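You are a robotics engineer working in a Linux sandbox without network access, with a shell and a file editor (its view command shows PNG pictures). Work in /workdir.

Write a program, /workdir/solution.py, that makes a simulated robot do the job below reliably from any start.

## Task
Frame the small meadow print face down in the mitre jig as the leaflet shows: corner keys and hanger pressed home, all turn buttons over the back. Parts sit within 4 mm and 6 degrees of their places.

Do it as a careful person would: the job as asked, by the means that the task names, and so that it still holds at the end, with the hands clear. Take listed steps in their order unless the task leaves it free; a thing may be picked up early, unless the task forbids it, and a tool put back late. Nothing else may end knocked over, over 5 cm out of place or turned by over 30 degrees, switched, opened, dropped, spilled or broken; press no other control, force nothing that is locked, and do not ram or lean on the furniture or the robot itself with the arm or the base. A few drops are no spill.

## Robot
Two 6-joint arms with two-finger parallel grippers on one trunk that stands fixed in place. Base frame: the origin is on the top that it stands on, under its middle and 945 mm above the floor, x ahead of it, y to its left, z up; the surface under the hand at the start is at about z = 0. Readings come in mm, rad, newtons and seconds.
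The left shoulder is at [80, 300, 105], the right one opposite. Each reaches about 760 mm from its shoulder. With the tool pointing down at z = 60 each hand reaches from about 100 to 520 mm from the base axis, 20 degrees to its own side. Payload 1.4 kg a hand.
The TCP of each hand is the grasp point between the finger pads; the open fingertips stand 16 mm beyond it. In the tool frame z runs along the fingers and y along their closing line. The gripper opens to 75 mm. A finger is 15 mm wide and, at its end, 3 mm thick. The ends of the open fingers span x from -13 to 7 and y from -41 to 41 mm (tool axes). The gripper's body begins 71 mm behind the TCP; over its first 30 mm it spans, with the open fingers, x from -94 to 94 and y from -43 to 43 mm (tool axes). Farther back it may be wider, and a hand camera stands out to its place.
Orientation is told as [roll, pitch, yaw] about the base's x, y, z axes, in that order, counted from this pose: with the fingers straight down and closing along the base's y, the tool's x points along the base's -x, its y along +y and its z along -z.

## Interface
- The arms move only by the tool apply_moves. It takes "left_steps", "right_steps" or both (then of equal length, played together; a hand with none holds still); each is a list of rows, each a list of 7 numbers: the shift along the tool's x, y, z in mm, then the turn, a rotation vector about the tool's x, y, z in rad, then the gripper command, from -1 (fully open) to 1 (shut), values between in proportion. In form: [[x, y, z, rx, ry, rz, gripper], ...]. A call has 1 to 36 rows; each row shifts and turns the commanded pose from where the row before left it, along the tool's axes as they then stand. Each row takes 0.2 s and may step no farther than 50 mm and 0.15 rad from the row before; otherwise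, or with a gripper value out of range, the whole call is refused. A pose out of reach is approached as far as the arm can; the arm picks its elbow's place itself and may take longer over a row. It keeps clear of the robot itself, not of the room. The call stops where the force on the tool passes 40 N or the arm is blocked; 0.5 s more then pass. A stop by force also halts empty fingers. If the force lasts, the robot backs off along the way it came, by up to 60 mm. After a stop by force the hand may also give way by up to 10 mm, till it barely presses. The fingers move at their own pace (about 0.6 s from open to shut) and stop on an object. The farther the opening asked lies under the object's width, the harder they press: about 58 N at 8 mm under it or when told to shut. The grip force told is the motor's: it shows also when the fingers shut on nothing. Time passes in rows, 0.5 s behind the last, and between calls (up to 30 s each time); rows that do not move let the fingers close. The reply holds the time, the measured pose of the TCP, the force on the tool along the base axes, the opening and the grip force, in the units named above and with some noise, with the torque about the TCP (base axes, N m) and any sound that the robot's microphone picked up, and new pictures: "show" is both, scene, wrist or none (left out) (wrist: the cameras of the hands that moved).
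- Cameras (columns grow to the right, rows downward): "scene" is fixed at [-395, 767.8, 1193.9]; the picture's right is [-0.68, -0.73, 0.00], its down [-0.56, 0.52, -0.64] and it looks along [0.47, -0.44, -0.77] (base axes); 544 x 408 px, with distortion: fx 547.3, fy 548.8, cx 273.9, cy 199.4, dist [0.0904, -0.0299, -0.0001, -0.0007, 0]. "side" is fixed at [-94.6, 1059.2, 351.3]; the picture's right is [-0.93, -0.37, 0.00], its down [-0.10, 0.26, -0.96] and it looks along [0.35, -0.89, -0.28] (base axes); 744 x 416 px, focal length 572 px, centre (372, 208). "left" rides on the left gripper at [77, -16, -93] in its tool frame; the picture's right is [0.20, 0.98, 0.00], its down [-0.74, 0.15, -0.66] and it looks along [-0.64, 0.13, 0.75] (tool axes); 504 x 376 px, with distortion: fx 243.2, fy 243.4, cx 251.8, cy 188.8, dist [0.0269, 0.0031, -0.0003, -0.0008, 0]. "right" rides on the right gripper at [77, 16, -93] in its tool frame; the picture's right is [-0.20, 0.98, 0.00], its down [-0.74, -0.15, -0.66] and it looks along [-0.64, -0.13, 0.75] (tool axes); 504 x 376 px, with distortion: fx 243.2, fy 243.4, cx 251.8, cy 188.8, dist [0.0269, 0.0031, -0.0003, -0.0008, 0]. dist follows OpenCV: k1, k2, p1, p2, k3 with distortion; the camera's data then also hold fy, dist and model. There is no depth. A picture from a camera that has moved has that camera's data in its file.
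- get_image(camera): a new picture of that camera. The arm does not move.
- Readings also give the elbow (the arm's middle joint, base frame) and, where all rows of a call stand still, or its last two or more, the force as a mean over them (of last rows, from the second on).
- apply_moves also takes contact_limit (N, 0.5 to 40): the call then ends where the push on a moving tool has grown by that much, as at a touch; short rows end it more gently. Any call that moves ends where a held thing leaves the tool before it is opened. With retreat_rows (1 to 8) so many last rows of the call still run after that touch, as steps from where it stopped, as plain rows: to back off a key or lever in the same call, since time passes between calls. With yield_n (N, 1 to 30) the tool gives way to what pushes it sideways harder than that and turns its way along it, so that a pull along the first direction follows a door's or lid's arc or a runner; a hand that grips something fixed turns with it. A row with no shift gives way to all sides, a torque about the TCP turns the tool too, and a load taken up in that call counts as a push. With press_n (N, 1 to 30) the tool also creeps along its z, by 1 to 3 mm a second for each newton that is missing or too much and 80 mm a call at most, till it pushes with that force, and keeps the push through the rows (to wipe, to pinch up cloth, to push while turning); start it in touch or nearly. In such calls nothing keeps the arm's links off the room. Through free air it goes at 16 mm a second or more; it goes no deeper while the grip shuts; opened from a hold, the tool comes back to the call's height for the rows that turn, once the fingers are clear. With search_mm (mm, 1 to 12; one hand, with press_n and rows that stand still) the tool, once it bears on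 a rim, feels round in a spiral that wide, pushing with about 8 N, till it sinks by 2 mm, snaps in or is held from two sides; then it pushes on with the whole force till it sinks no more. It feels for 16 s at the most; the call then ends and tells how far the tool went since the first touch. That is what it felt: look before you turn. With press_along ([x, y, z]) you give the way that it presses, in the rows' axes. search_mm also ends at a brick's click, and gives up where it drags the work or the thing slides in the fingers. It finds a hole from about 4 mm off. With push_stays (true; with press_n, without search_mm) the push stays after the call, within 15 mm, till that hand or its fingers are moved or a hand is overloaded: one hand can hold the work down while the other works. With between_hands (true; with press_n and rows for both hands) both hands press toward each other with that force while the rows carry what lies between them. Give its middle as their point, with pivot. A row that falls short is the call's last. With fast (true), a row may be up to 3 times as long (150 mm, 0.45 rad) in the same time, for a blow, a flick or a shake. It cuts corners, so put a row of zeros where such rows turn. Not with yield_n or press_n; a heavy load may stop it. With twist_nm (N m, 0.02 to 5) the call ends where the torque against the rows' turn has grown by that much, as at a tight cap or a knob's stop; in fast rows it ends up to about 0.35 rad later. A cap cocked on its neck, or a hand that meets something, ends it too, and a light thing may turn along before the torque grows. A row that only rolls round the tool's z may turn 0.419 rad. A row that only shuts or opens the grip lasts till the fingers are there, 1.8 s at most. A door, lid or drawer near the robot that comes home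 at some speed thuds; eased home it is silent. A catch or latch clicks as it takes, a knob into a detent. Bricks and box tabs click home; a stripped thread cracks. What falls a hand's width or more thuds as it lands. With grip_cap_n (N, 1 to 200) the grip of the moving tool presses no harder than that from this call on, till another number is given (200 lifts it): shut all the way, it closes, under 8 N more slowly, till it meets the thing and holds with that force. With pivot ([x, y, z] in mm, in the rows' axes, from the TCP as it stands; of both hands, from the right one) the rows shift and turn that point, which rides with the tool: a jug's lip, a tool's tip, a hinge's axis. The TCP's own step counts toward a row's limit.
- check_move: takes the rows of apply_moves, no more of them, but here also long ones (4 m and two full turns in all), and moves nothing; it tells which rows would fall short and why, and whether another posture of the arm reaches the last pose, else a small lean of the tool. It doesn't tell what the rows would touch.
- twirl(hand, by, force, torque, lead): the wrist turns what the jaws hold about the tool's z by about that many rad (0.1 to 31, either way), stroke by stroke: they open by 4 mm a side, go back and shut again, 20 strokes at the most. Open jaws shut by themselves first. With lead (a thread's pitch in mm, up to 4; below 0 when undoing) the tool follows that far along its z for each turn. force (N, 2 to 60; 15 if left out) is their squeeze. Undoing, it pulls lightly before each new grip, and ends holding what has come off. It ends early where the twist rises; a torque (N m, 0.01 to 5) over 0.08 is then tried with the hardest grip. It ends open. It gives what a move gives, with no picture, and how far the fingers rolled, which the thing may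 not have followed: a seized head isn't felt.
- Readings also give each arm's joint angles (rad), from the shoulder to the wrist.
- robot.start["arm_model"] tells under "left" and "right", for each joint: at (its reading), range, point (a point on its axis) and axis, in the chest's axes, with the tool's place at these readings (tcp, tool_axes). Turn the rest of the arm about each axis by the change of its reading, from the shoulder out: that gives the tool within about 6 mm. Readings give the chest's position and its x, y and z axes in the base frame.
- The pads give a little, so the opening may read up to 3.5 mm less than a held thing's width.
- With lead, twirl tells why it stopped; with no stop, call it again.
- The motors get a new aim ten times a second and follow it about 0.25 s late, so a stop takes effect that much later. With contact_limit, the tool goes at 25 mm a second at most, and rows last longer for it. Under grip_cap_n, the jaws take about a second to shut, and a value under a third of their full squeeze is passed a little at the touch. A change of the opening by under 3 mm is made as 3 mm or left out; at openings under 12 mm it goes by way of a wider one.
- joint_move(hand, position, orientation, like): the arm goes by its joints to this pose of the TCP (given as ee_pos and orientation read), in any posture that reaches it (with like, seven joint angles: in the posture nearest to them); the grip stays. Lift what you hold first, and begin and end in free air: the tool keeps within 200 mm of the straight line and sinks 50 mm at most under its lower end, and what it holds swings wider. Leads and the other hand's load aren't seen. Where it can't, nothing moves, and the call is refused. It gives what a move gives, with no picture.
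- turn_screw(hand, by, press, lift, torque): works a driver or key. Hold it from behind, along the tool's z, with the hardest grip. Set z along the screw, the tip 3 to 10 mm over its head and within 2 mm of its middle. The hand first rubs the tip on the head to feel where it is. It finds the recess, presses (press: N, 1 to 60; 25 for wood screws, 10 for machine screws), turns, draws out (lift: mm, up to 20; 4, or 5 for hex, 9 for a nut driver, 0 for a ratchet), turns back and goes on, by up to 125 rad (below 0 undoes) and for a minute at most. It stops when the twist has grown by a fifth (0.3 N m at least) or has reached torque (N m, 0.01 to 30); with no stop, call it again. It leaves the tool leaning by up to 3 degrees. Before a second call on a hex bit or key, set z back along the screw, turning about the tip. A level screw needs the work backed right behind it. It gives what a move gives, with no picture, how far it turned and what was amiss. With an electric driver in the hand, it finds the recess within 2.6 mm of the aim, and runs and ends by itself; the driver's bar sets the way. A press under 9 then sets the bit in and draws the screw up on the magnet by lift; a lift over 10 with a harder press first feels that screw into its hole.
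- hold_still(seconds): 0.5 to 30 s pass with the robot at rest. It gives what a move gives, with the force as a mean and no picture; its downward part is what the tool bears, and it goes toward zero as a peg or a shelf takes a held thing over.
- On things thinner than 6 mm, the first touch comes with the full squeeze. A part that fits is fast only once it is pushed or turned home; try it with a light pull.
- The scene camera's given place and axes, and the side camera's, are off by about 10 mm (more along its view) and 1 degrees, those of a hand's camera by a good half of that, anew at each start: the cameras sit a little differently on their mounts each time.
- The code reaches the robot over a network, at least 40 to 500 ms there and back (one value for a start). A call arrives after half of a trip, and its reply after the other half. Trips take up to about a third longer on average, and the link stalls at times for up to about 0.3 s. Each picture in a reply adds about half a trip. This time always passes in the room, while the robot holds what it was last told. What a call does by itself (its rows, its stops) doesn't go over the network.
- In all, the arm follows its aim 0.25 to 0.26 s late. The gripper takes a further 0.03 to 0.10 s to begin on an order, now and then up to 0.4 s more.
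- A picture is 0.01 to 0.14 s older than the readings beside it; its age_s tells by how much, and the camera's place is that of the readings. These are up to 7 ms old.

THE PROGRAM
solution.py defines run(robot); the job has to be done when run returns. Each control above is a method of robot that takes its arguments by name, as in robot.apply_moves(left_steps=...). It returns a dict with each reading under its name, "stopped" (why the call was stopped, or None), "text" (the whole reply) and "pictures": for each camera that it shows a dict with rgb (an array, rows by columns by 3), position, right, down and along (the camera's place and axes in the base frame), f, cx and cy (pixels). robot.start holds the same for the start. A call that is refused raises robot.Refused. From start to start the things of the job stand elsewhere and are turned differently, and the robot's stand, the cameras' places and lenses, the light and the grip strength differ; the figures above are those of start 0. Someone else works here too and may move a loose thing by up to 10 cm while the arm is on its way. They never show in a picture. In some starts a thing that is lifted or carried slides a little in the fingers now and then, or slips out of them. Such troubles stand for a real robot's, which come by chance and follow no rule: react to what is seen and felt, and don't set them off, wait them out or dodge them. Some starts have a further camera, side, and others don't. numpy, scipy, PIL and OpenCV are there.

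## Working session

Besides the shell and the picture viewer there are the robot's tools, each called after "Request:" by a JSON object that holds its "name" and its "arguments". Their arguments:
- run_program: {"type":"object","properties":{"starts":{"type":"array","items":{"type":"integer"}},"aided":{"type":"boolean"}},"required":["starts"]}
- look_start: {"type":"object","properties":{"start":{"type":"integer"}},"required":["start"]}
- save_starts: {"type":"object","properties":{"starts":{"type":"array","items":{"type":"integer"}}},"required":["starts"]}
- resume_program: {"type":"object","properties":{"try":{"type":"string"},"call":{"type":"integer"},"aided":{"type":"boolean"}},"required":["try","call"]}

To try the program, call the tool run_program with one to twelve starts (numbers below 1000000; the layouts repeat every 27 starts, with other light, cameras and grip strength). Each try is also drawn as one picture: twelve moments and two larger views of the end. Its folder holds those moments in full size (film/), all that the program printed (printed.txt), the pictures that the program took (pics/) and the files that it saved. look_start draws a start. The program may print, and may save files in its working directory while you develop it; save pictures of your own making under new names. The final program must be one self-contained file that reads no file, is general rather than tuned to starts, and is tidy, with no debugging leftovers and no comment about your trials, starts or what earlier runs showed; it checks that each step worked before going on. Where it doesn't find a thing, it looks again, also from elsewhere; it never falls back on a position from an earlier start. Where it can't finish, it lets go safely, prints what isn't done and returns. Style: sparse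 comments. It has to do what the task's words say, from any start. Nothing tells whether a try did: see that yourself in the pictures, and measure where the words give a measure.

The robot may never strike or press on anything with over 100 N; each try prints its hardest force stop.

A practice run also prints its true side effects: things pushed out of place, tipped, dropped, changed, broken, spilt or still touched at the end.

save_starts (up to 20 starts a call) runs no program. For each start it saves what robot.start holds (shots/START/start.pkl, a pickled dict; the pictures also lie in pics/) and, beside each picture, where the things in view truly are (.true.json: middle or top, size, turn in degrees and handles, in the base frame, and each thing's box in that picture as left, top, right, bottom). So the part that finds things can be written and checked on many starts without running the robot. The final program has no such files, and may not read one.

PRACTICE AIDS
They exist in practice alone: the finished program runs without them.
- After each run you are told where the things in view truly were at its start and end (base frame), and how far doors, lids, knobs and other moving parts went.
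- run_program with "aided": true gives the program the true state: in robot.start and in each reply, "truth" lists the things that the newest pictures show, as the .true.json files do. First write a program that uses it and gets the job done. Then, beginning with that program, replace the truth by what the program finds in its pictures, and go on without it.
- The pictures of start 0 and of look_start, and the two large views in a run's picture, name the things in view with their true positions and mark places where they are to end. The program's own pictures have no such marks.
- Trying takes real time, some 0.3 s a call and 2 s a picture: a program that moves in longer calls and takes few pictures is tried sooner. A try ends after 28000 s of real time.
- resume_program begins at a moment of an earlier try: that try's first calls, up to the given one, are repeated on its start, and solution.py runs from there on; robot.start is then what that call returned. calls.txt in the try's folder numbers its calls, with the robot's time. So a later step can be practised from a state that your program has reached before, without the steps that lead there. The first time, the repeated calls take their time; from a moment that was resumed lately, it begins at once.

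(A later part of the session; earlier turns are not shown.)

View /workdir/tmp/a.png

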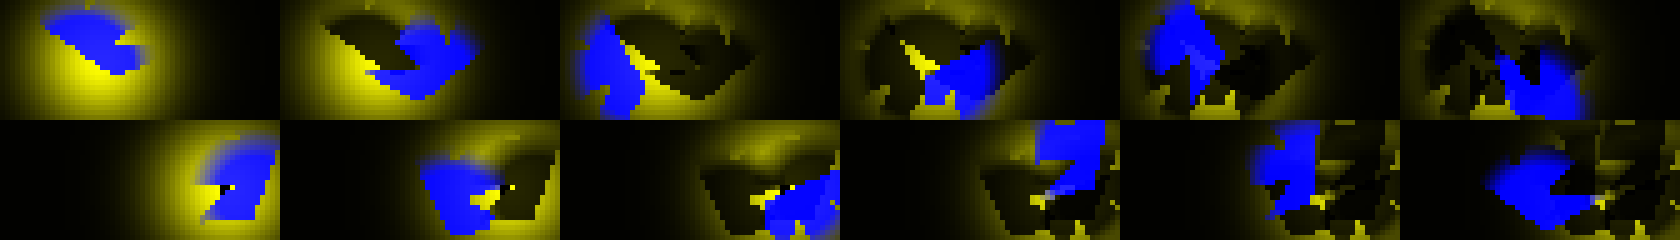

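```bash
cd /workdir; ls; ls src dev tools runs; wc -l src/*.py; cat build.sh
```

```text
__pycache__
build.sh
dev
pics
runs
shots
solution.py
src
start0
tmp
tools
dev:
base.py
e1.py
e2.py
e3.py
e4.py
jigcal.py
kincal.py
kincal2.py
kincal3.py
vis0.py
x1.py
x2.py
x3.py

runs:
002_start1
004_start4
005_start4
006_start3
006_start31
006_start4
007_start4
008_start1
008_start10
008_start4
009_start1
010_start1
010_start10
010_start19
010_start7
011_start1
011_start10
011_start19

src:
a_geometry.py
b_vision.py
c_kinematics.py
d_models.py
e_arm.py
f_job.py
g_things.py
h_handling.py
i_frame.py
z_dev.py

tools:
fake.py
geo.py
lib.py
sheet.py
show.py
  104 src/a_geometry.py
  293 src/b_vision.py
   98 src/c_kinematics.py
   75 src/d_models.py
  328 src/e_arm.py
  105 src/f_job.py
  148 src/g_things.py
  260 src/h_handling.py
   79 src/i_frame.py
   54 src/z_dev.py
 1544 total
#!/bin/bash
# build.sh [experiment]
cd /workdir
if [ -n "$1" ]; then cat src/[a-y]_*.py src/z_dev.py "$1" > solution.py; else cat src/[a-y]_*.py > solution.py; fi
python -m py_compile solution.py && wc -l solution.py
```

```bash
cd /workdir; cat src/a_geometry.py src/b_vision.py
```

```text
"""Frames the small meadow print face down in the mitre jig, as the leaflet shows.

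Lengths are in mm, poses are 4 x 4 matrices in the base frame with z = 0 on the bench.
"""
import itertools

import cv2
import numpy as np
from scipy.spatial import ConvexHull
from scipy.spatial.transform import Rotation

# ---------------------------------------------------------------- geometry

norm = np.linalg.norm
rad = np.radians
DOWN = np.diag([-1., 1., -1.])
UP = np.array([0., 0., 1.])


class Failed(Exception):
    """A step did not work."""


def rot(v):
    return cv2.Rodrigues(np.array(v, float))[0]


def rotvec(R):
    return Rotation.from_matrix(R).as_rotvec()


def pose(p=(0, 0, 0), R=np.eye(3)):
    T = np.eye(4)
    T[:3, :3], T[:3, 3] = R, p
    return T


def inv(T):
    return pose(-T[:3, :3].T @ T[:3, 3], T[:3, :3].T)


def app(T, X):
    return np.asarray(X, float) @ T[:3, :3].T + T[:3, 3]


def twist(v):
    return pose(v[:3], rot(v[3:]))


def untwist(T):
    return np.r_[T[:3, 3], rotvec(T[:3, :3])]


def shift(x=0., y=0., z=0.):
    return pose((x, y, z))


def turn(x=0., y=0., z=0.):
    """Turns by these degrees about x, then y, then z."""
    return pose(R=rot([0, 0, rad(z)]) @ rot([0, rad(y), 0]) @ rot([rad(x), 0, 0]))


def flat(x, y, z=0., yaw=0.):
    return shift(x, y, z) @ turn(z=yaw)


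def yaw_of(T):
    return np.degrees(np.arctan2(T[1, 0], T[0, 0]))


def wrap(a, period=360.):
    return (a + period / 2) % period - period / 2


def downward(p, yaw=0., pitch=0., roll=0.):
    """Tool pose with the fingers down; pitch swings them away from the camera's side."""
    return pose(p) @ turn(roll, -pitch, yaw) @ pose(R=DOWN)


def blend(A, B, t):
    return pose(A[:3, 3] + t * (B[:3, 3] - A[:3, 3]), A[:3, :3] @ rot(t * rotvec(A[:3, :3].T @ B[:3, :3])))


def apart(A, B):
    """Distance and angle in degrees between two poses."""
    c = (np.trace(A[:3, :3].T @ B[:3, :3]) - 1) / 2
    return norm(A[:3, 3] - B[:3, 3]), np.degrees(np.arccos(np.clip(c, -1, 1)))


def ramp(x, a, b):
    return np.clip((x - a) / (b - a), 0, 1)


def robust_fit(fun, x, scale, prior, iters=3):
    """Gauss-Newton with Cauchy weights and a prior around zero; gives x, residuals, information."""
    for _ in range(iters):
        r = fun(x)
        J = np.stack([(fun(x + e) - r) / 1e-4 for e in np.eye(len(x)) * 1e-4], 1)
        w = 1 / (1 + (r / scale) ** 2)
        H = J.T @ (J * w[:, None])
        x = x - np.linalg.solve(H + np.diag(1 / prior ** 2), J.T @ (w * r) + x / prior ** 2)
    return x, fun(x), H


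# ---------------------------------------------------------------- pictures and model fitting

def grab(im, uv):
    shape = uv.shape[:-1]
    uv = uv.reshape(shape[0], -1, 2).astype(np.float32)
    out = cv2.remap(im, uv[..., 0], uv[..., 1], cv2.INTER_LINEAR, borderMode=cv2.BORDER_REPLICATE)
    return out.reshape(shape + im.shape[2:])


def covered(D, balls):
    """Which rays from the origin meet one of these balls (x, y, z, radius)."""
    C = balls[:, :3]
    return (D @ C.T / norm(D, axis=-1)[..., None] > np.sqrt(np.maximum((C * C).sum(1) - balls[:, 3] ** 2, 0))).any(-1)


class Picture:
    """A hand camera's picture, with maps of how much each pixel looks like each material."""

    def __init__(self, data, mount, opening, T=np.eye(4)):
        self.f = np.array([data['f'], data.get('fy', data['f'])])
        self.c = np.array([data['cx'], data['cy']])
        self.k = np.array(data.get('dist', np.zeros(5)), float)
        self.T, self.mount, self.opening = T, mount, opening
        self.im = data['rgb'].astype(np.float32)
        self.size = np.array(self.im.shape[1::-1])
        own = self.hand_mask()
        grey = np.median(self.im[cv2.erode(own, np.ones((15, 15))) > 0], 0) + 4
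        self.hidden = cv2.dilate(own, np.ones((7, 7))).astype(np.float32)
        smooth = (cv2.GaussianBlur(self.im, (0, 0), .7) + 4) * grey.mean() / grey * [.985, .985, 1.03]
        r, g, b = np.log(smooth).transpose(2, 0, 1).astype(np.float32)
        self.red, self.warm, self.light = r - g, g - b, g - np.log(grey.mean())
        yellow = ramp(g - b, .42, .62) * ramp(r - g, .62, .52)
        self.maps = {
            'blue': ramp(b - r, .2, .36),
            'yellow': yellow,
            'wood': ramp(r - g, .13, .25) * (1 - yellow),
            'finger': ramp(self.light, .62, .42) * ramp(np.hypot(r - g, g - b + .04), .2, .12),
        }
        self.maps['solid'] = self.maps['wood'] + yellow

    def project(self, X):
        x, y = X[..., 0] / X[..., 2], X[..., 1] / X[..., 2]
        r, k = np.minimum(x * x + y * y, 3), self.k
        g = 1 + r * (k[0] + r * (k[1] + r * k[4]))
        return np.stack([x * g + 2 * k[2] * x * y + k[3] * (r + 2 * x * x),
                         y * g + k[2] * (r + 2 * y * y) + 2 * k[3] * x * y], -1) * self.f + self.c

    def ray(self, uv):
        uv = np.asarray(uv, float)
        X = np.concatenate([(uv - self.c) / self.f, np.ones(uv.shape[:-1] + (1,))], -1)
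        for _ in range(4):
            X[..., :2] += (uv - self.project(X)) / self.f
        return X

    def on_level(self, uv, z):
        d = self.ray(uv) @ self.T[:3, :3].T
        return self.T[:3, 3] + d * ((z - self.T[2, 3]) / np.minimum(d[..., 2:], -1e-3))

    def pixels(self, X):
        """Pixels of points in the base frame, and which of them are in sight."""
        C = app(inv(self.T), X)
        front = C[..., 2] > 15
        C[..., 2] = np.maximum(C[..., 2], 15)
        uv = self.project(C)
        return uv, front & (uv > 3).all(-1) & (uv < self.size - 4).all(-1) & (grab(self.hidden, uv) < .5)

    def read(self, image, X):
        uv, seen = self.pixels(X)
        return np.where(seen, grab(self.maps[image] if isinstance(image, str) else image, uv), np.nan)

    def hand_mask(self):
        mask = np.zeros(self.im.shape[:2], np.uint8)
        parts = [(P + [0, self.opening / 2, 0]) * [1, s, 1] for P in FINGER_PARTS for s in (1, -1)]
        parts.append(np.array([(x, y, z) for x, z in ((9, -58), (9, -90), (-60, -58), (-60, -100))
                               for y in (-self.opening / 2 - 27, self.opening / 2 + 27)]))
        for P in parts:
            uv = self.project(app(inv(self.mount), P))
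            cv2.fillConvexPoly(mask, cv2.convexHull(uv.round().astype(np.int32)), 1)
        return mask

    def hide(self, balls):
        D = self.ray(np.stack(np.meshgrid(np.arange(2, self.size[0], 4), np.arange(2, self.size[1], 4)), -1))
        mask = covered(D, moved(inv(self.T), balls)).astype(np.float32)
        self.hidden = np.maximum(self.hidden, cv2.resize(mask, tuple(self.size)))

    def blobs(self, material, least):
        mask = (self.maps[material] > .5) & (self.hidden < .5)
        n, labels, stats, _ = cv2.connectedComponentsWithStats(mask.astype(np.uint8))
        return [np.argwhere(labels == i)[:, ::-1].astype(float) for i in range(1, n) if stats[i, 4] >= least]


def hull(V):
    e = ConvexHull(V).equations
    return e[np.unique(e.round(4), axis=0, return_index=True)[1]]


def cast(H, origin, D, grow=0.):
    """Distance along each ray to a convex solid."""
    d = D @ H[:, :3].T
    t = -(H[:, :3] @ origin + H[:, 3] - grow) / np.where(abs(d) < 1e-9, 1e-9, d)
    near, far = np.where(d < 0, t, -np.inf).max(-1), np.where(d >= 0, t, np.inf).min(-1)
    return np.where((near < far) & (near > 0), near, np.inf)


def ring(points, z):
    return [(x, y, z) for x, y in points]


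def rect(x0, x1, y0, y1, inset=0.):
    (x0, x1), (y0, y1) = sorted((x0, x1)), sorted((y0, y1))
    return [(x0 + inset, y0 + inset), (x1 - inset, y0 + inset), (x1 - inset, y1 - inset), (x0 + inset, y1 - inset)]


def circle(r, x=0., y=0., n=16):
    return [(x + r * np.cos(a), y + r * np.sin(a)) for a in np.arange(n) * 2 * np.pi / n]


def prism(points, z0, z1):
    return ring(points, z0), ring(points, z1)


class Shape:
    """Convex solids of known materials; their outlines are what is matched in pictures."""

    def __init__(self):
        self.edges, self.kinds, self.solids = np.zeros((0, 2, 3)), np.array([], str), []

    def add(self, material, *rings, edges=True):
        rings = [np.array(r, float) for r in rings]
        self.solids.append((hull(np.vstack(rings)), material))
        if edges:
            E = [(r[i - 1], r[i]) for r in rings for i in range(len(r))]
            E += [pair for a, b in zip(rings, rings[1:]) for pair in zip(a, b)]
            self.edges = np.concatenate([self.edges, [e for e in E if norm(e[1] - e[0]) > .1]])
            self.kinds = np.concatenate([self.kinds, [material] * (len(self.edges) - len(self.kinds))])
        return self

    def join(self, other, T=np.eye(4), edges=True):
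        self.solids += [(H @ inv(T), m) for H, m in other.solids]
        if edges:
            self.edges = np.concatenate([self.edges, app(T, other.edges)])
            self.kinds = np.concatenate([self.kinds, other.kinds])
        return self

    def among(self, T, others):
        """This shape at T, together with the solids of other (shape, pose) pairs that may hide it."""
        scene = Shape().join(self)
        for shape, at in others:
            scene.join(shape, inv(T) @ at, False)
        return scene

    def seen_material(self, T, D):
        """Material met by camera rays D; T takes the shape into the camera's frame."""
        origin, D = inv(T)[:3, 3], D @ T[:3, :3]
        depth = [cast(H, origin, D) for H, _ in self.solids] + [np.full(len(D), 1e9)]
        return np.array([m for _, m in self.solids] + ['none'])[np.argmin(depth, 0)]

    def outline(self, pic, T, gap=3.):
        """Visible points where a material ends: points, pixels, outward normals, materials."""
        ends = app(T, self.edges)
        ends[..., 2] = np.maximum(ends[..., 2], 15)
        count = np.clip(norm(pic.project(ends[:, 1]) - pic.project(ends[:, 0]), axis=1) / gap, 1, 100).astype(int)
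        i = np.repeat(np.arange(len(count)), count)
        t = np.concatenate([(np.arange(n) + .5) / n for n in count])
        along = self.edges[i, 1] - self.edges[i, 0]
        X = self.edges[i, 0] + along * t[:, None]
        C = app(T, X)
        C[:, 2] = np.maximum(C[:, 2], 1)
        uv = pic.project(C)
        d = pic.project(C + along @ T[:3, :3].T * 1e-4) - uv
        N = d[:, ::-1] * [1, -1] / (norm(d, axis=1)[:, None] + 1e-12)
        ok = (C[:, 2] > 15) & (uv > 4).all(1) & (uv < pic.size - 5).all(1) & (grab(pic.hidden, uv) < .5)
        origin = inv(T)[:3, 3]
        depth = norm(X - origin, axis=1)
        for H, _ in self.solids:
            ok[ok] = cast(H, origin, (X[ok] - origin) / depth[ok, None], -.03) > depth[ok] - .4
        X, uv, N, kinds = X[ok], uv[ok], N[ok], self.kinds[i[ok]]
        a, b, far_a, far_b = [self.seen_material(T, pic.ray(uv + k * N)) == kinds for k in (-.3, .3, -2, 2)]
        ok = (a != b) & (far_a == a) & (far_b == b)
        return X[ok], uv[ok], (N * np.where(a, 1, -1)[:, None])[ok], kinds[ok]


def find_edges(pic, uv, N, kinds, reach, avoid_hand=True):
    """Seeks along each normal for the step at which the material ends."""
    ks = np.arange(-reach - 3, reach + 3.01, .5)
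    P = uv[:, None] + ks[None, :, None] * N[:, None]
    side = N[:, None, ::-1] * [1, -1]
    colour = (grab(pic.im, P) + grab(pic.im, P + side) + grab(pic.im, P - side)) / 3
    step = norm(colour[:, 8:-4] - colour[:, 4:-8], axis=2)
    inside = np.zeros(P.shape[:2], np.float32)
    for kind in set(kinds):
        inside[kinds == kind] = grab(pic.maps[kind], P[kinds == kind]) if kind in pic.maps else -.1 * ks
    score = np.sqrt(step) * np.clip(inside[:, 2:-10] - inside[:, 11:-1], 0, 1) * np.exp(-.5 * (ks[6:-6] / reach) ** 2)
    if avoid_hand:
        score *= grab(pic.hidden, P[:, 6:-6]) < .5
    score[:, 1:-1] *= (step[:, 1:-1] >= step[:, 2:]) & (step[:, 1:-1] > step[:, :-2])
    k, j = score[:, 1:-1].argmax(1) + 1, np.arange(len(uv))
    a, b, c = step[j, k - 1], step[j, k], step[j, k + 1]
    offset = ks[6:-6][k] + np.clip(.25 * (a - c) / np.minimum(a - 2 * b + c, -1e-6), -.5, .5)
    return score[j, k] > 1.3, uv + offset[:, None] * N


class Fit:
    """Pose of a shape in some pictures; slack is the expected error in x, y, z (mm) and about them (degrees)."""

    def __init__(self, pics, shape, T, slack, reaches=(10, 6, 3, 2)):
        slack = np.r_[slack[:3], rad(slack[3:])]
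        free = slack > 0
        x = np.zeros(free.sum())
        self.T, self.share, self.count = T, 0., 0

        def posed(x):
            v = np.zeros(6)
            v[free] = x
            return T @ twist(v)

        for reach in reaches:
            found, sought, met = [], [], []
            for pic in pics:
                X, uv, N, kinds = shape.outline(pic, inv(pic.T) @ posed(x))
                if len(X):
                    ok, at = find_edges(pic, uv, N, kinds, reach)
                    found.append((pic, inv(pic.T), X[ok], N[ok], at[ok]))
                    sought += list(kinds)
                    met += list(kinds[ok])
            if sum(len(f[2]) for f in found) < 8:
                self.share, self.count = 0., 0
                return

            def errors(x):
                P = posed(x)
                return np.concatenate([((pic.project(app(C @ P, X)) - at) * N).sum(1) for pic, C, X, N, at in found])

            x, r, self.information = robust_fit(errors, x, reach / 4, slack[free])
            self.T, self.count = posed(x), int((abs(r) < 1).sum())
            met = np.array(met)[abs(r) < 1]
            self.share = min([self.count / len(sought)] + [((met == k).sum() + 8) / sought.count(k) + .1 for k in set(sought)])


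def best_fit(pics, shape, starts, slack, reaches=(6, 4, 3, 2), good=.85):
    """The first good fit from these starting poses, or else the best."""
    best = None
    for T in starts:
        fit = Fit(pics, shape, T, slack, reaches)
        best = fit if best is None or fit.share > best.share + .02 else best
        if best.share > good:
            break
    return best


# ---------------------------------------------------------------- the gripper as its camera sees it

FINGER_OUTER = np.array([(5.2, 3.67, 12.1), (5.4, 7.49, -10.4), (5.4, 8.59, -14.4), (5.7, 17.86, -37), (5.2, 24, -50.8)])
FINGER_INNER = np.array([(3.5, .56, 15.2), (-5.7, .6, 15.5), (-9.5, .59, 11.9), (-18.7, .5, .9), (-34.5, 1.56, -16.6),
                         (-50.3, 2.6, -34.7)])
FINGER_PARTS = [np.array([(5.5, 0, 16), (-6, 0, 16), (5.5, 3, 16), (-6, 3, 16), (5.5, 0, -14), (5.5, 8.6, -14),
                          (-32, 1, -14), (-32, 6, -14)]),
                np.array([(5.5, 0, -14), (5.5, 8.6, -14), (-32, 1, -14), (5.5, 1, -62), (5.5, 25, -62), (5.5, 24, -50),
                          (-72, 3, -58)])]
TIP = 16.


def nominal_mount(side):
    along = np.array([-.644, .133 * side, .753])
    right = np.array([along[1], -along[0], 0]) / norm(along[:2])
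    along /= norm(along)
    return pose((77, -16 * side, -93), np.stack([right, np.cross(along, right), along], 1))


def fit_mount(pics, side):
    """The camera's pose on the gripper, from the outlines of the empty fingers."""
    x, t = np.zeros(6), (np.arange(12)[:, None] + .5) / 12
    for reach in (45, 30, 20, 10, 5, 3, 2):
        found, T = [], inv(nominal_mount(side) @ twist(x))
        for pic, sign, (line, out) in itertools.product(pics, (1, -1), ((FINGER_OUTER, 1), (FINGER_INNER, -1))):
            line = (line + [0, pic.opening / 2, 0]) * [1, sign, 1]
            X = np.vstack([a + (b - a) * t for a, b in zip(line, line[1:])])
            uv = pic.project(app(T, X))
            d = pic.project(app(T, X + np.repeat(np.diff(line, axis=0), len(t), 0) * 1e-3)) - uv
            N = d[:, ::-1] * [1, -1] / norm(d, axis=1)[:, None]
            N *= np.sign(N[:, :1]) * sign * out
            ok, at = find_edges(pic, uv, N, np.full(len(X), 'finger'), reach, False)
            ok &= (at > 2).all(1) & (at < pic.size - 3).all(1)
            found.append((pic, X[ok], N[ok], at[ok]))

        def errors(x):
            T = inv(nominal_mount(side) @ twist(x))
            return np.concatenate([((pic.project(app(T, X)) - at) * N).sum(1) for pic, X, N, at in found])

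        x, r, H = robust_fit(errors, x, reach / 4, np.r_[[6.] * 3, [.015] * 3] / max(1, reach / 5))
    return nominal_mount(side) @ twist(x), (abs(r) < 1).sum() / (216 * len(pics))
```

```bash
cd /workdir; cat src/c_kinematics.py src/d_models.py
```

```text
# ---------------------------------------------------------------- kinematics

UPPER, FORE, BEND = 264., np.hypot(245, 60), np.arctan2(60, 245)
WRIST_TO_TCP = np.array([44., 0., 166.3])
LOW = np.array([-2.4, -1.45, .5, -1.5, -1.5, -2.03])
HIGH = np.array([2.4, 2., 2.95, 1.5, 1.5, 2.03])


def joints_for(side, T):
    """Joint angles of an ideal arm at a tool pose; None beyond its reach."""
    R = T[:3, :3]
    w = T[:3, 3] - R @ WRIST_TO_TCP - [60, 300 * side, 105]
    azimuth = np.arctan2(w[1], w[0])
    R = rot([0, 0, -azimuth]) @ R
    swing, pitch = np.arcsin(np.clip(R[1, 2], -1, 1)), np.arctan2(R[0, 2], -R[2, 2])
    M = (rot([0, -pitch, 0]) @ rot([swing, 0, 0]) @ DOWN).T @ R
    r, h = np.hypot(w[0], w[1]) - 20 - 74 * np.sin(pitch), w[2] + 74 * np.cos(pitch)
    c = (UPPER ** 2 + r * r + h * h - FORE ** 2) / (2 * UPPER * np.hypot(r, h))
    if abs(c) > 1:
        return None
    shoulder = np.arctan2(r, h) - np.arccos(c)
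    elbow = np.arctan2(r - UPPER * np.sin(shoulder), h - UPPER * np.cos(shoulder)) + BEND - shoulder
    return np.array([azimuth, shoulder, elbow, np.pi - pitch - shoulder - elbow, swing, np.arctan2(M[1, 0], M[0, 0])])


def chain(side, q):
    """Tool pose of an ideal arm, and a point on and the direction of each joint's axis."""
    Z = rot([0, 0, q[0]])
    foot, f = np.array([60., 300 * side, 105]), q[1] + q[2] - BEND
    shoulder = foot + Z[:, 0] * 20
    elbow = shoulder + UPPER * (Z[:, 0] * np.sin(q[1]) + UP * np.cos(q[1]))
    wrist = elbow + FORE * (Z[:, 0] * np.sin(f) + UP * np.cos(f))
    B = Z @ rot([0, q[1] + q[2] + q[3] - np.pi, 0])
    centre = wrist - 74 * B[:, 2]
    R = B @ rot([q[4], 0, 0]) @ DOWN @ rot([0, 0, q[5]])
    return (pose(centre + R @ WRIST_TO_TCP, R), np.array([foot, shoulder, elbow, wrist, centre, centre]),
            np.array([UP, Z[:, 1], Z[:, 1], Z[:, 1], B[:, 0], R[:, 2]]))


def gravity(side, q):
    T, P, A = chain(side, q)
    places = np.array([P[0], (P[1] + P[2]) / 2, (P[2] + P[3]) / 2, P[3] + .74 * (P[4] - P[3]) + 30 * A[4], P[4],
                       app(T, (-35, 0, -90))])
    weights = np.triu(np.tile([0, .0144, .0096, .0046, .0039, .0059], (6, 1)))
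    lever = weights @ places - weights.sum(1)[:, None] * P
    return lever[:, 0] * A[:, 1] - lever[:, 1] * A[:, 0]


def margin(q):
    return -1. if q is None else min((q - LOW).min(), (HIGH - q).min())


class Calibration:
    """How the true tool pose follows from the motors: offsets, sag, play, and the arm's and tool's seats."""
    MEAN = np.r_[np.zeros(6), rad([0, .035, .02, .4, .55, 0]), rad([-.14, -.04, -.02, -.03, -.05, -.05]), np.zeros(6),
                 0, 0, .7, 0, 0, 0]
    SPREAD = np.r_[[.05] * 6, rad([.01, .03, .04, .25, .25, .2]), [rad(.03)] * 6,
                   1.5, 1.5, 1.5, .01, .01, 1e-5, .4, .25, .4, .002, .003, .002]

    def __init__(self, side, x=np.zeros(30)):
        self.side, self.x = side, x
        v = self.MEAN + x * self.SPREAD
        self.offset, self.sag, self.play = v[:6], v[6:12], v[12:18]
        self.base, self.tool = pose(R=rot(v[21:24])), twist(v[24:])
        home = downward((400, 300 * side, 125))
        self.base[:3, 3] = home[:3, 3] + v[18:21] - self.pose(joints_for(side, home))[:3, 3]

    def pose(self, q, way=0., load=None):
        load = gravity(self.side, q) if load is None else load
        return self.base @ chain(self.side, q + self.offset + self.sag * load + self.play * way)[0] @ self.tool

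    def joints(self, T, way=0.):
        q = joints_for(self.side, inv(self.base) @ T @ inv(self.tool))
        if q is not None:
            q = q - self.offset - self.play * way
            return q - self.sag * gravity(self.side, q)


def fit_calibration(views, jig, x):
    """Both arms' calibrations and the jig's pose; a view is (side, joints, way, jig in the tool's frame)."""
    loads = [gravity(side, q) for side, q, *_ in views]

    def unpack(x):
        return {1: Calibration(1, x[3:33]), -1: Calibration(-1, x[33:])}, jig @ flat(x[0] * 40, x[1] * 40, 0, x[2] * 8)

    def errors(x):
        arms, J = unpack(x)
        out = []
        for (side, q, way, seen), load in zip(views, loads):
            E = inv(J) @ arms[side].pose(q, way, load) @ seen
            out += [E[:3, 3] / .3, (E - E.T)[[2, 0, 1], [1, 2, 0]] / rad(.16)]
        return np.concatenate(out)

    x = robust_fit(errors, x, 1e3, np.ones(63), 1)[0]
    x = robust_fit(errors, x, 4., np.ones(63), 2)[0]
    return x, *unpack(x)


# ---------------------------------------------------------------- the kit

JIG_LEVEL = 12.
PLATE_TOP = 5.1
DEPTH, LIP = 22., 8.
LENGTHS = {'short': 178., 'long': 229.}
PIVOTS = {'short': (0.,), 'long': (-40., 40.)}
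SIDES = {'right': ('short', flat(0, -99.5, 0, 0)), 'far': ('long', flat(74, 0, 0, 90)),
         'near': ('long', flat(-74, 0, 0, -90)), 'left': ('short', flat(0, 99.5, 0, 180))}
SHEET = 63.5, 89.
THICKNESS = {'glazing': 2., 'mount': 2., 'print': 2., 'foam': 5., 'back': 3.}
RACK_SLOTS = {'print': 72.9, 'glazing': 36.9, 'foam': -.5, 'mount': -35.5, 'back': -71.8}
CORNERS = [flat(a * 74.6, b * 100.1, 0, -45 * a * b) for a in (1, -1) for b in (1, -1)]


def jig_shape():
    """Origin on the jig's floor, x along its arrow."""
    plate = (-58.6, 58.6, -84.05, 84.05)
    shape = Shape().add('blue', *prism(rect(*plate), 0, 1.6), ring(rect(*plate, 3.3), PLATE_TOP))
    for a, b in itertools.product((1, -1), repeat=2):
        for r in (a * 89.5, a * 103.5, b * 70, b * 129), (a * 44.5, a * 89.5, b * 115, b * 129):
            shape.add('blue', *prism(rect(*r), 0, 6.8), ring(rect(*r, 3.2), 10))
    for part in [(29.1, 0), (-3.4, 29.3), (-3.4, -29.3)], rect(-29.05, -3.4, -9.85, 9.85):
        shape.add('yellow', *prism(part, PLATE_TOP, PLATE_TOP + .1))
    return shape


def mitred(kind, y0, y1):
    half = LENGTHS[kind] / 2 - 15
    return [(y0 - half, y0), (half - y0, y0), (half - y1, y1), (y1 - half, y1)]


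def moulding_shape(kind, buttons=True):
    """Origin under its middle, y towards the rebate."""
    shape = Shape().add('wood', *prism(mitred(kind, -15, 9), 0, DEPTH)).add('wood', *prism(mitred(kind, 9, 15), 0, LIP))
    for x in PIVOTS[kind] if buttons else ():
        shape.join(BUTTON, shift(x, 2, DEPTH))
    return shape


def key_shape():
    """Origin under its middle, x along it."""
    shape = Shape()
    for a in (1, -1):
        shape.add('yellow', ring([(0, -2), (a * 8.8, -4.2), (a * 8.8, 4.2), (0, 2)], 0),
                  *prism([(0, -3.1), (a * 10, -5.5), (a * 10, 5.5), (0, 3.1)], 3, 16))
    return shape


def sheet_shape(name):
    """Origin in the middle of its face, x towards its top, z through it to its back."""
    w, h = SHEET
    parts = [(-w, w, -h, h)] if name != 'mount' else [(-w, w, 66, h), (-w, w, -h, -66), (41.3, w, -66, 66), (-w, -41.3, -66, 66)]
    shape = Shape()
    for part in parts:
        shape.add(name, *prism(rect(*part), 0, THICKNESS[name]))
    return shape


def in_rack(name):
    return pose((0, RACK_SLOTS[name] + THICKNESS[name] / 2, 6 + SHEET[0]), np.array([[0., -1, 0], [0, 0, -1], [1, 0, 0]]))


JIG = jig_shape()
BUTTON = Shape().add('yellow', *prism(rect(-4.5, 20, -4.9, 4.9), 0, 2)).add('yellow', *prism(rect(8, 20, -1.5, 1.5), 2, 12))
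MOULDINGS = {kind: moulding_shape(kind) for kind in LENGTHS}
KEY = key_shape()
KEY_SLOT = Shape()
for end in 10.2, -10.2:
    KEY_SLOT.add('slot', *prism([(0, -3.4), (end, -5.75), (end, 5.75), (0, 3.4)], DEPTH, DEPTH + .1))
HOLDER = Shape().add('holder', *prism(rect(-60, 60, -94.5, 94.5), 0, 26))
SHEETS = {name: sheet_shape(name) for name in THICKNESS}
HANGER = Shape().add('yellow', *prism(circle(9), 0, 9)).add('yellow', *prism(rect(5, 28, -7, 7), 7.5, 9))
```

```bash
cd /workdir; cat src/e_arm.py
```

```text
# ---------------------------------------------------------------- moving an arm

FRICTION = np.array([4.2, 15, 6, 7.5, 7.5, 7]) / 1000
SCATTER = np.array([1.2, 3, 6, 4, 2, 2]) / 1000
OPEN = 75.


class Slipped(Failed):
    """The held thing left the fingers."""


def box(T, x0, x1, y0, y1, z0, z1):
    """An obstacle: the pose of its middle, inverted, and its half sizes."""
    low, high = np.array([x0, y0, z0]), np.array([x1, y1, z1])
    return inv(T @ pose((low + high) / 2)), abs(high - low) / 2


def box_gaps(balls, boxes):
    """Least distance from balls (x, y, z, radius) to each box."""
    M, half = np.array([b[0] for b in boxes]), np.array([b[1] for b in boxes])
    d = abs(balls[:, :3] @ M[:, :3, :3].transpose(0, 2, 1) + M[:, None, :3, 3]) - half[:, None]
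    return (norm(np.maximum(d, 0), axis=2) + np.minimum(d.max(2), 0) - balls[:, 3]).min(1)


def ball_gap(a, b):
    return (norm(a[:, None, :3] - b[None, :, :3], axis=2) - a[:, 3:] - b[:, 3]).min()


def beads(points, radius, step):
    """Balls along a polyline."""
    points = np.array(points, float)
    P = np.vstack([np.linspace(a, b, int(norm(b - a) / step) + 2) for a, b in zip(points, points[1:])])
    return np.c_[P, np.full(len(P), radius)]


def moved(T, balls):
    return np.c_[app(T, balls[:, :3]), balls[:, 3]]


FINGER_BALLS = np.vstack([beads([(4, 1.5, -58), (4, 1.5, 14.5), (-5, 1.5, 14.5), (-33, 3, -16), (-78, 5, -60)], 1.5, 11),
                          beads([(4, 3, 3), (4, 7, -14), (4, 23, -52), (4, 23, -66), (-75, 20, -66)], 1.5, 14)])


class Arm:
    def __init__(self, job, name):
        self.job, self.name, self.side = job, name, 1 if name == 'left' else -1
        self.cal, self.mount = Calibration(self.side), nominal_mount(self.side)
        self.fix, self.way, self.droop, self.q = np.eye(4), np.zeros(6), np.zeros(6), None
        self.gap, self.load, self.hold = OPEN, None, np.eye(4)
        self.update(job.robot.start)
        self.aim, self.aim_known = self.read, False
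        self.body = np.array([(x, y, -82, 24) for x in (-72, -40, -8) for y in (-22, 22)] +
                             [(-44, 0, -118, 34), (77, -16 * self.side, -97, 21), (35, -8 * self.side, -105, 16)], float)

    def update(self, reply):
        self.read = pose(reply[self.name + '_ee_pos'], Rotation.from_euler('xyz', reply[self.name + '_orientation']).as_matrix() @ DOWN)
        q = joints_for(self.side, self.read)
        if self.q is not None:
            self.way = np.clip(self.way + (q - self.q) / .0024, -1, 1)
        self.q, self.opening = q, reply[self.name + '_opening']
        self.force = np.array(reply[self.name + '_contact_force'])

    @property
    def T(self):
        return self.fix @ self.cal.pose(self.q, self.way)

    @property
    def other(self):
        return self.job.right if self.side > 0 else self.job.left

    def joints(self, T, way=0.):
        return self.cal.joints(inv(self.fix) @ T, way)

    # clearance

    def hand_balls(self, gap=None):
        fingers = FINGER_BALLS + [0, (self.gap if gap is None else gap) / 2, 0, 0]
        return np.vstack([fingers, fingers * [1, -1, 1, 1], self.body])

    def balls(self, q, gap=None, loaded=True):
        T, P, A = chain(self.side, q + self.cal.offset)
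        links = [np.c_[np.linspace(P[1], P[2], 5), [45] * 5], np.c_[np.linspace(P[2], P[3], 6), [50, 45, 40, 36, 36, 40]],
                 [(*P[4], 36), (*(P[4] + 48 * A[4]), 36), (*(P[3] + 40 * A[4]), 32)]]
        hand = self.hand_balls(gap)
        if loaded and self.load:
            hand = np.vstack([hand, moved(self.hold, self.load.kind.balls)])
        return moved(self.fix @ self.cal.base, np.vstack([moved(T, hand)] + links))

    def clearance(self, q, gap=None, skip=(), other=True):
        """Least distance from the arm and its load to the room, the robot's mast and the other arm."""
        if margin(q) < 0:
            return -np.inf
        B, skip = self.balls(q, gap), (*skip, self.load)
        least = min(box_gaps(B, [b for name, b in self.job.obstacles.items() if name not in skip]).min(),
                    (norm(B[:, :2], axis=1) - B[:, 3]).min() - 65,
                    ball_gap(B[:-14], np.array([(60, 300 * self.side, z, 62) for z in (20, 70, 115)])))
        return min(least, ball_gap(B, self.other.balls(self.other.q)) - 10) if other else least

    def room(self, T, gap=None, skip=(), other=False):
        return self.clearance(self.joints(T), gap, skip, other)

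    # rows

    def send(self, aims, gap=None, **options):
        """Plays these commanded poses; gives the reply."""
        self.gap = self.gap if gap is None else gap
        grip = float(np.clip(1 - 2 * self.gap / OPEN, -1, 1))
        path = [self.aim]
        for aim in aims:
            distance, angle = apart(path[-1], aim)
            n, last = int(max(distance / 45, angle / 8)) + 1, path[-1]
            path += [blend(last, aim, (i + 1) / n) for i in range(n)]
        rows = [[*map(float, untwist(inv(a) @ b)), grip] for a, b in zip(path, path[1:])]
        for i in range(0, len(rows), 36):
            reply = self.job.call('apply_moves', **{self.name + '_steps': rows[i:i + 36]}, **options)
            short = any('reach' in key for key in reply)
            if reply['stopped'] or short:
                self.aim, self.aim_known = self.read, False
                if 'contact_limit' in options and not short:
                    return reply
                raise Failed(f"the {self.name} arm was stopped: {reply['stopped'] or 'out of reach'}")
        self.aim = path[-1]
        return reply

    def aim_at(self, q):
        return chain(self.side, np.clip(q, LOW - .03, HIGH + .03))[0]

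    def lag(self):
        """How far each joint's command leads it, beyond what holds it against gravity."""
        return joints_for(self.side, self.aim) - self.q - self.droop

    def follow(self, qs, learn=True, **options):
        """Goes through these joint angles, leading each joint by its friction."""
        lead, aims, first, last = np.clip(self.lag() / FRICTION, -1, 1), [], self.q, self.q
        for q in qs:
            lead = np.clip(lead + (q - last) / .002, -1, 1)
            aims.append(self.aim_at(q + self.droop + lead * FRICTION))
            last = q
        reply = self.send(aims + aims[-1:], **options)
        if learn and not options:
            self.droop = self.droop + .4 * (abs(self.q - first) > .015) * np.clip(self.lag() - lead * FRICTION, -.02, .02)
        return reply

    def settle(self, T, across=.5, height=.8, angle=.8, point=(0, 0, TIP), tries=14):
        """Brings a point of the tool to its place in small steps, by the joints that are likeliest to get it there."""
        weights = 1 / np.r_[across, across, height, [rad(angle)] * 3]
        for _ in range(tries):
            now = self.T
            e = np.r_[app(T, point) - app(now, point), rotvec(T[:3, :3] @ now[:3, :3].T)] * weights
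            if max(norm(e[:2]), abs(e[2]), norm(e[3:])) < 1:
                return True
            ideal, P, A = chain(self.side, self.q + self.cal.offset)
            J = np.c_[np.cross(A, app(ideal, point) - P), A].T * weights[:, None]
            options = []
            for used in list(itertools.product((False, True), repeat=6))[1:]:
                dq = np.zeros(6)
                dq[list(used)] = np.linalg.lstsq(J[:, used], e, rcond=None)[0]
                scatter = np.minimum(SCATTER, .4 * SCATTER + .4 * abs(dq)) * used
                options.append((norm(e - J @ dq) ** 2 + norm(J * scatter) ** 2, dq))
            dq = min(options, key=lambda o: o[0])[1]
            lag, sign = self.lag(), np.sign(dq)
            lag = np.where(dq == 0, lag, sign * np.clip(lag * sign, .8 * FRICTION, FRICTION + .02))
            self.send([self.aim_at(self.q + self.droop + lag + dq)] * 2)
        return False

    def wiggle(self, T, radius, turns=2):
        """Circles around a pose, so that friction holds neither the joints nor a part that is being set in."""
        angles = np.arange(8 * turns + 3) * np.pi / 4
        radii = radius * np.minimum(1, np.minimum(angles + .8, angles[-1] - angles) / 2.3)
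        qs = [self.joints(shift(r * np.cos(a), r * np.sin(a)) @ T) for r, a in zip(radii, angles)]
        if min(map(margin, qs)) > -.03:
            self.send([self.aim_at(q + self.droop) for q in qs])

    def line(self, T, step=25., start=None):
        start = self.T if start is None else start
        distance, angle = apart(start, T)
        n = int(max(distance / step, angle / min(6, step / 2))) + 1
        return [self.joints(blend(start, T, (i + 1) / n)) for i in range(n)]

    def move(self, T, step=15., **options):
        """Straight to a pose, without looking for obstacles."""
        qs = self.line(T, step)
        if min(map(margin, qs)) < -.03:
            raise Failed(f'the {self.name} arm cannot reach')
        return self.follow(qs, **options)

    def above(self, T, height):
        """The pose so much higher, leaning forward where the arm is at its end."""
        heading = rad(self.heading_to(T[:3, 3]))
        for lean in range(0, 50, 4):
            goal = pose(T[:3, 3] + UP * height, rot(rad(lean) * np.array([np.sin(heading), -np.cos(heading), 0])) @ T[:3, :3])
            if margin(self.joints(goal)) > .01:
                return goal
        raise Failed(f'the {self.name} arm cannot rise')

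    def lift(self, height, step=15.):
        first = shift(z=min(height, 25)) @ self.T
        if height > 25 and margin(self.joints(first)) > 0:
            return self.follow(self.line(first, step) + self.line(self.above(self.T, height), step, first))
        return self.move(self.above(self.T, height), step)

    def fingers(self, gap):
        self.send([self.aim] * 3, gap)

    def renew_aim(self):
        """A stop or a push leaves the commanded pose unknown; this sets it anew, in free air."""
        if not self.aim_known:
            angles = Rotation.from_matrix(self.read[:3, :3] @ DOWN).as_euler('xyz')
            aim = self.read
            self.job.call('joint_move', hand=self.name, position=aim[:3, 3].tolist(), orientation=angles.tolist(),
                          like=self.job.reply[self.name + '_joint angles'])
            self.aim, self.aim_known = aim, True

    # planning

    def between(self, a, b):
        n = int(max(abs(b - a).max() / .09, apart(chain(self.side, a)[0], chain(self.side, b)[0])[0] / 28)) + 1
        return [a + (b - a) * (i + 1) / n for i in range(n)]

    def route(self, goal, skip=()):
        """Legs of joint angles that lead to the goal, clear of everything."""
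        start = self.q
        ends = self.clearance(np.clip(start, LOW, HIGH), skip=skip), self.clearance(goal, skip=skip)
        if ends[1] < 0:
            raise Failed(f'the {self.name} arm has no room at its goal')
        near = [chain(self.side, q)[0][:3, 3] for q in (start, goal)]

        def free(qs):
            for q in qs:
                if margin(q) < -.035:
                    return False
                p = chain(self.side, q)[0][:3, 3]
                need = min([18] + [e - 3 + .15 * norm(p - at) for e, at in zip(ends, near)])
                if self.clearance(np.clip(q, LOW, HIGH), skip=skip) < need:
                    return False
            return True

        line = self.line(self.fix @ self.cal.pose(goal))
        if free(line) and abs(np.diff([start] + line, axis=0)).max() < .3:
            return [line]
        if free(self.between(start, goal)):
            return [self.between(start, goal)]
        trees = [(start, None)], [(goal, None)]
        for i in range(1500):
            spread = .15 + i / 400
            target = np.clip(start + (goal - start) * self.job.random.random() +
                             self.job.random.normal(0, spread, 6) * [1, .8, .8, 1, .6, 1], LOW, HIGH)
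            joined = []
            for tree in trees:
                node = min(tree, key=lambda n: norm(n[0] - target))
                if free(self.between(node[0], target)[::-1]):
                    tree.append((target, node))
                    joined.append(tree[-1])
            if len(joined) == 2:
                path = []
                for node in joined:
                    path.reverse()
                    while node:
                        path.append(node[0])
                        node = node[1]
                legs, i = [], 0
                while i < len(path) - 1:
                    j = next(j for j in range(len(path) - 1, i, -1) if j <= i + 1 or free(self.between(path[i], path[j])))
                    legs.append(self.between(path[i], path[j]))
                    i = j
                return legs
        raise Failed(f'the {self.name} arm finds no way')

    def travel(self, T, skip=()):
        if apart(self.T, T)[0] > 90:
            self.fix = np.eye(4)
        if self.other.in_way(self, T):
            self.other.park()
        for leg in self.route(self.joints(T), skip):
            self.follow(leg)
        self.renew_aim()

    def in_way(self, mover, T):
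        if self.load is not None or margin(mover.joints(T)) < 0:
            return False
        return ball_gap(mover.balls(mover.joints(T)), self.balls(self.q)) < 60

    def park(self):
        q = np.array([.3 * self.side, -.55, 1.85, 1.35, 0, 0])
        if abs(self.q - q).max() > .1:
            for leg in self.route(q):
                self.follow(leg)
            self.renew_aim()

    # looking

    def look(self):
        self.send([self.aim])
        data = self.job.call('get_image', camera=self.name)['pictures'][self.name]
        pic = Picture(data, self.mount, self.opening, self.T @ self.mount)
        pic.data, self.picture = data, pic
        pic.hide(np.vstack([self.balls(self.q)[-14:], self.other.balls(self.other.q, loaded=False)]))
        return pic

    def viewpoint(self, target, distance, heading, tilt, roll=0., ahead=20.):
        """Tool pose whose camera has the target this far off, in the free part of its picture."""
        R = downward((0, 0, 0), heading, tilt, roll)[:3, :3]
        ray = R @ np.array([-np.sin(rad(ahead)), .06 * self.side, np.cos(rad(ahead))])
        return pose(np.asarray(target) - ray * distance - R @ self.mount[:3, 3], R)

    def press(self, force, rows=8, **options):
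        """Pushes straight down with this force."""
        options.update(press_n=force, press_along=(-self.read[2, :3]).tolist())
        reply = self.send([self.aim] * rows, **options)
        self.aim, self.aim_known = self.read, False
        return reply

    def heading_to(self, p):
        return np.degrees(np.arctan2(p[1] - 300 * self.side, p[0] - 60))

    def view(self, target, distance, heading=None, tilt=0., ahead=20.):
        """Goes to the nearest possible viewpoint to the one asked for, and takes a picture."""
        heading = self.heading_to(target) if heading is None else heading
        options = itertools.product((0, 15, -15, 30, -30, 50, -50, 75, -75, 105, -105, 180), (0, -15, 10, 20, 32, 45),
                                    (0, 25, 55, 90), (0, -12, 12))
        for dh, dt, dd, da in sorted(options, key=lambda o: abs(o[0]) + 2 * abs(o[1]) + .7 * o[2] + 1.5 * abs(o[3])):
            T = self.viewpoint(target, distance + dd, heading + dh, tilt + dt, 0, ahead + da)
            if margin(self.joints(T)) > .03 and self.room(T) > 14:
                self.travel(T)
                return self.look()
        raise Failed(f'the {self.name} arm cannot look there')
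```

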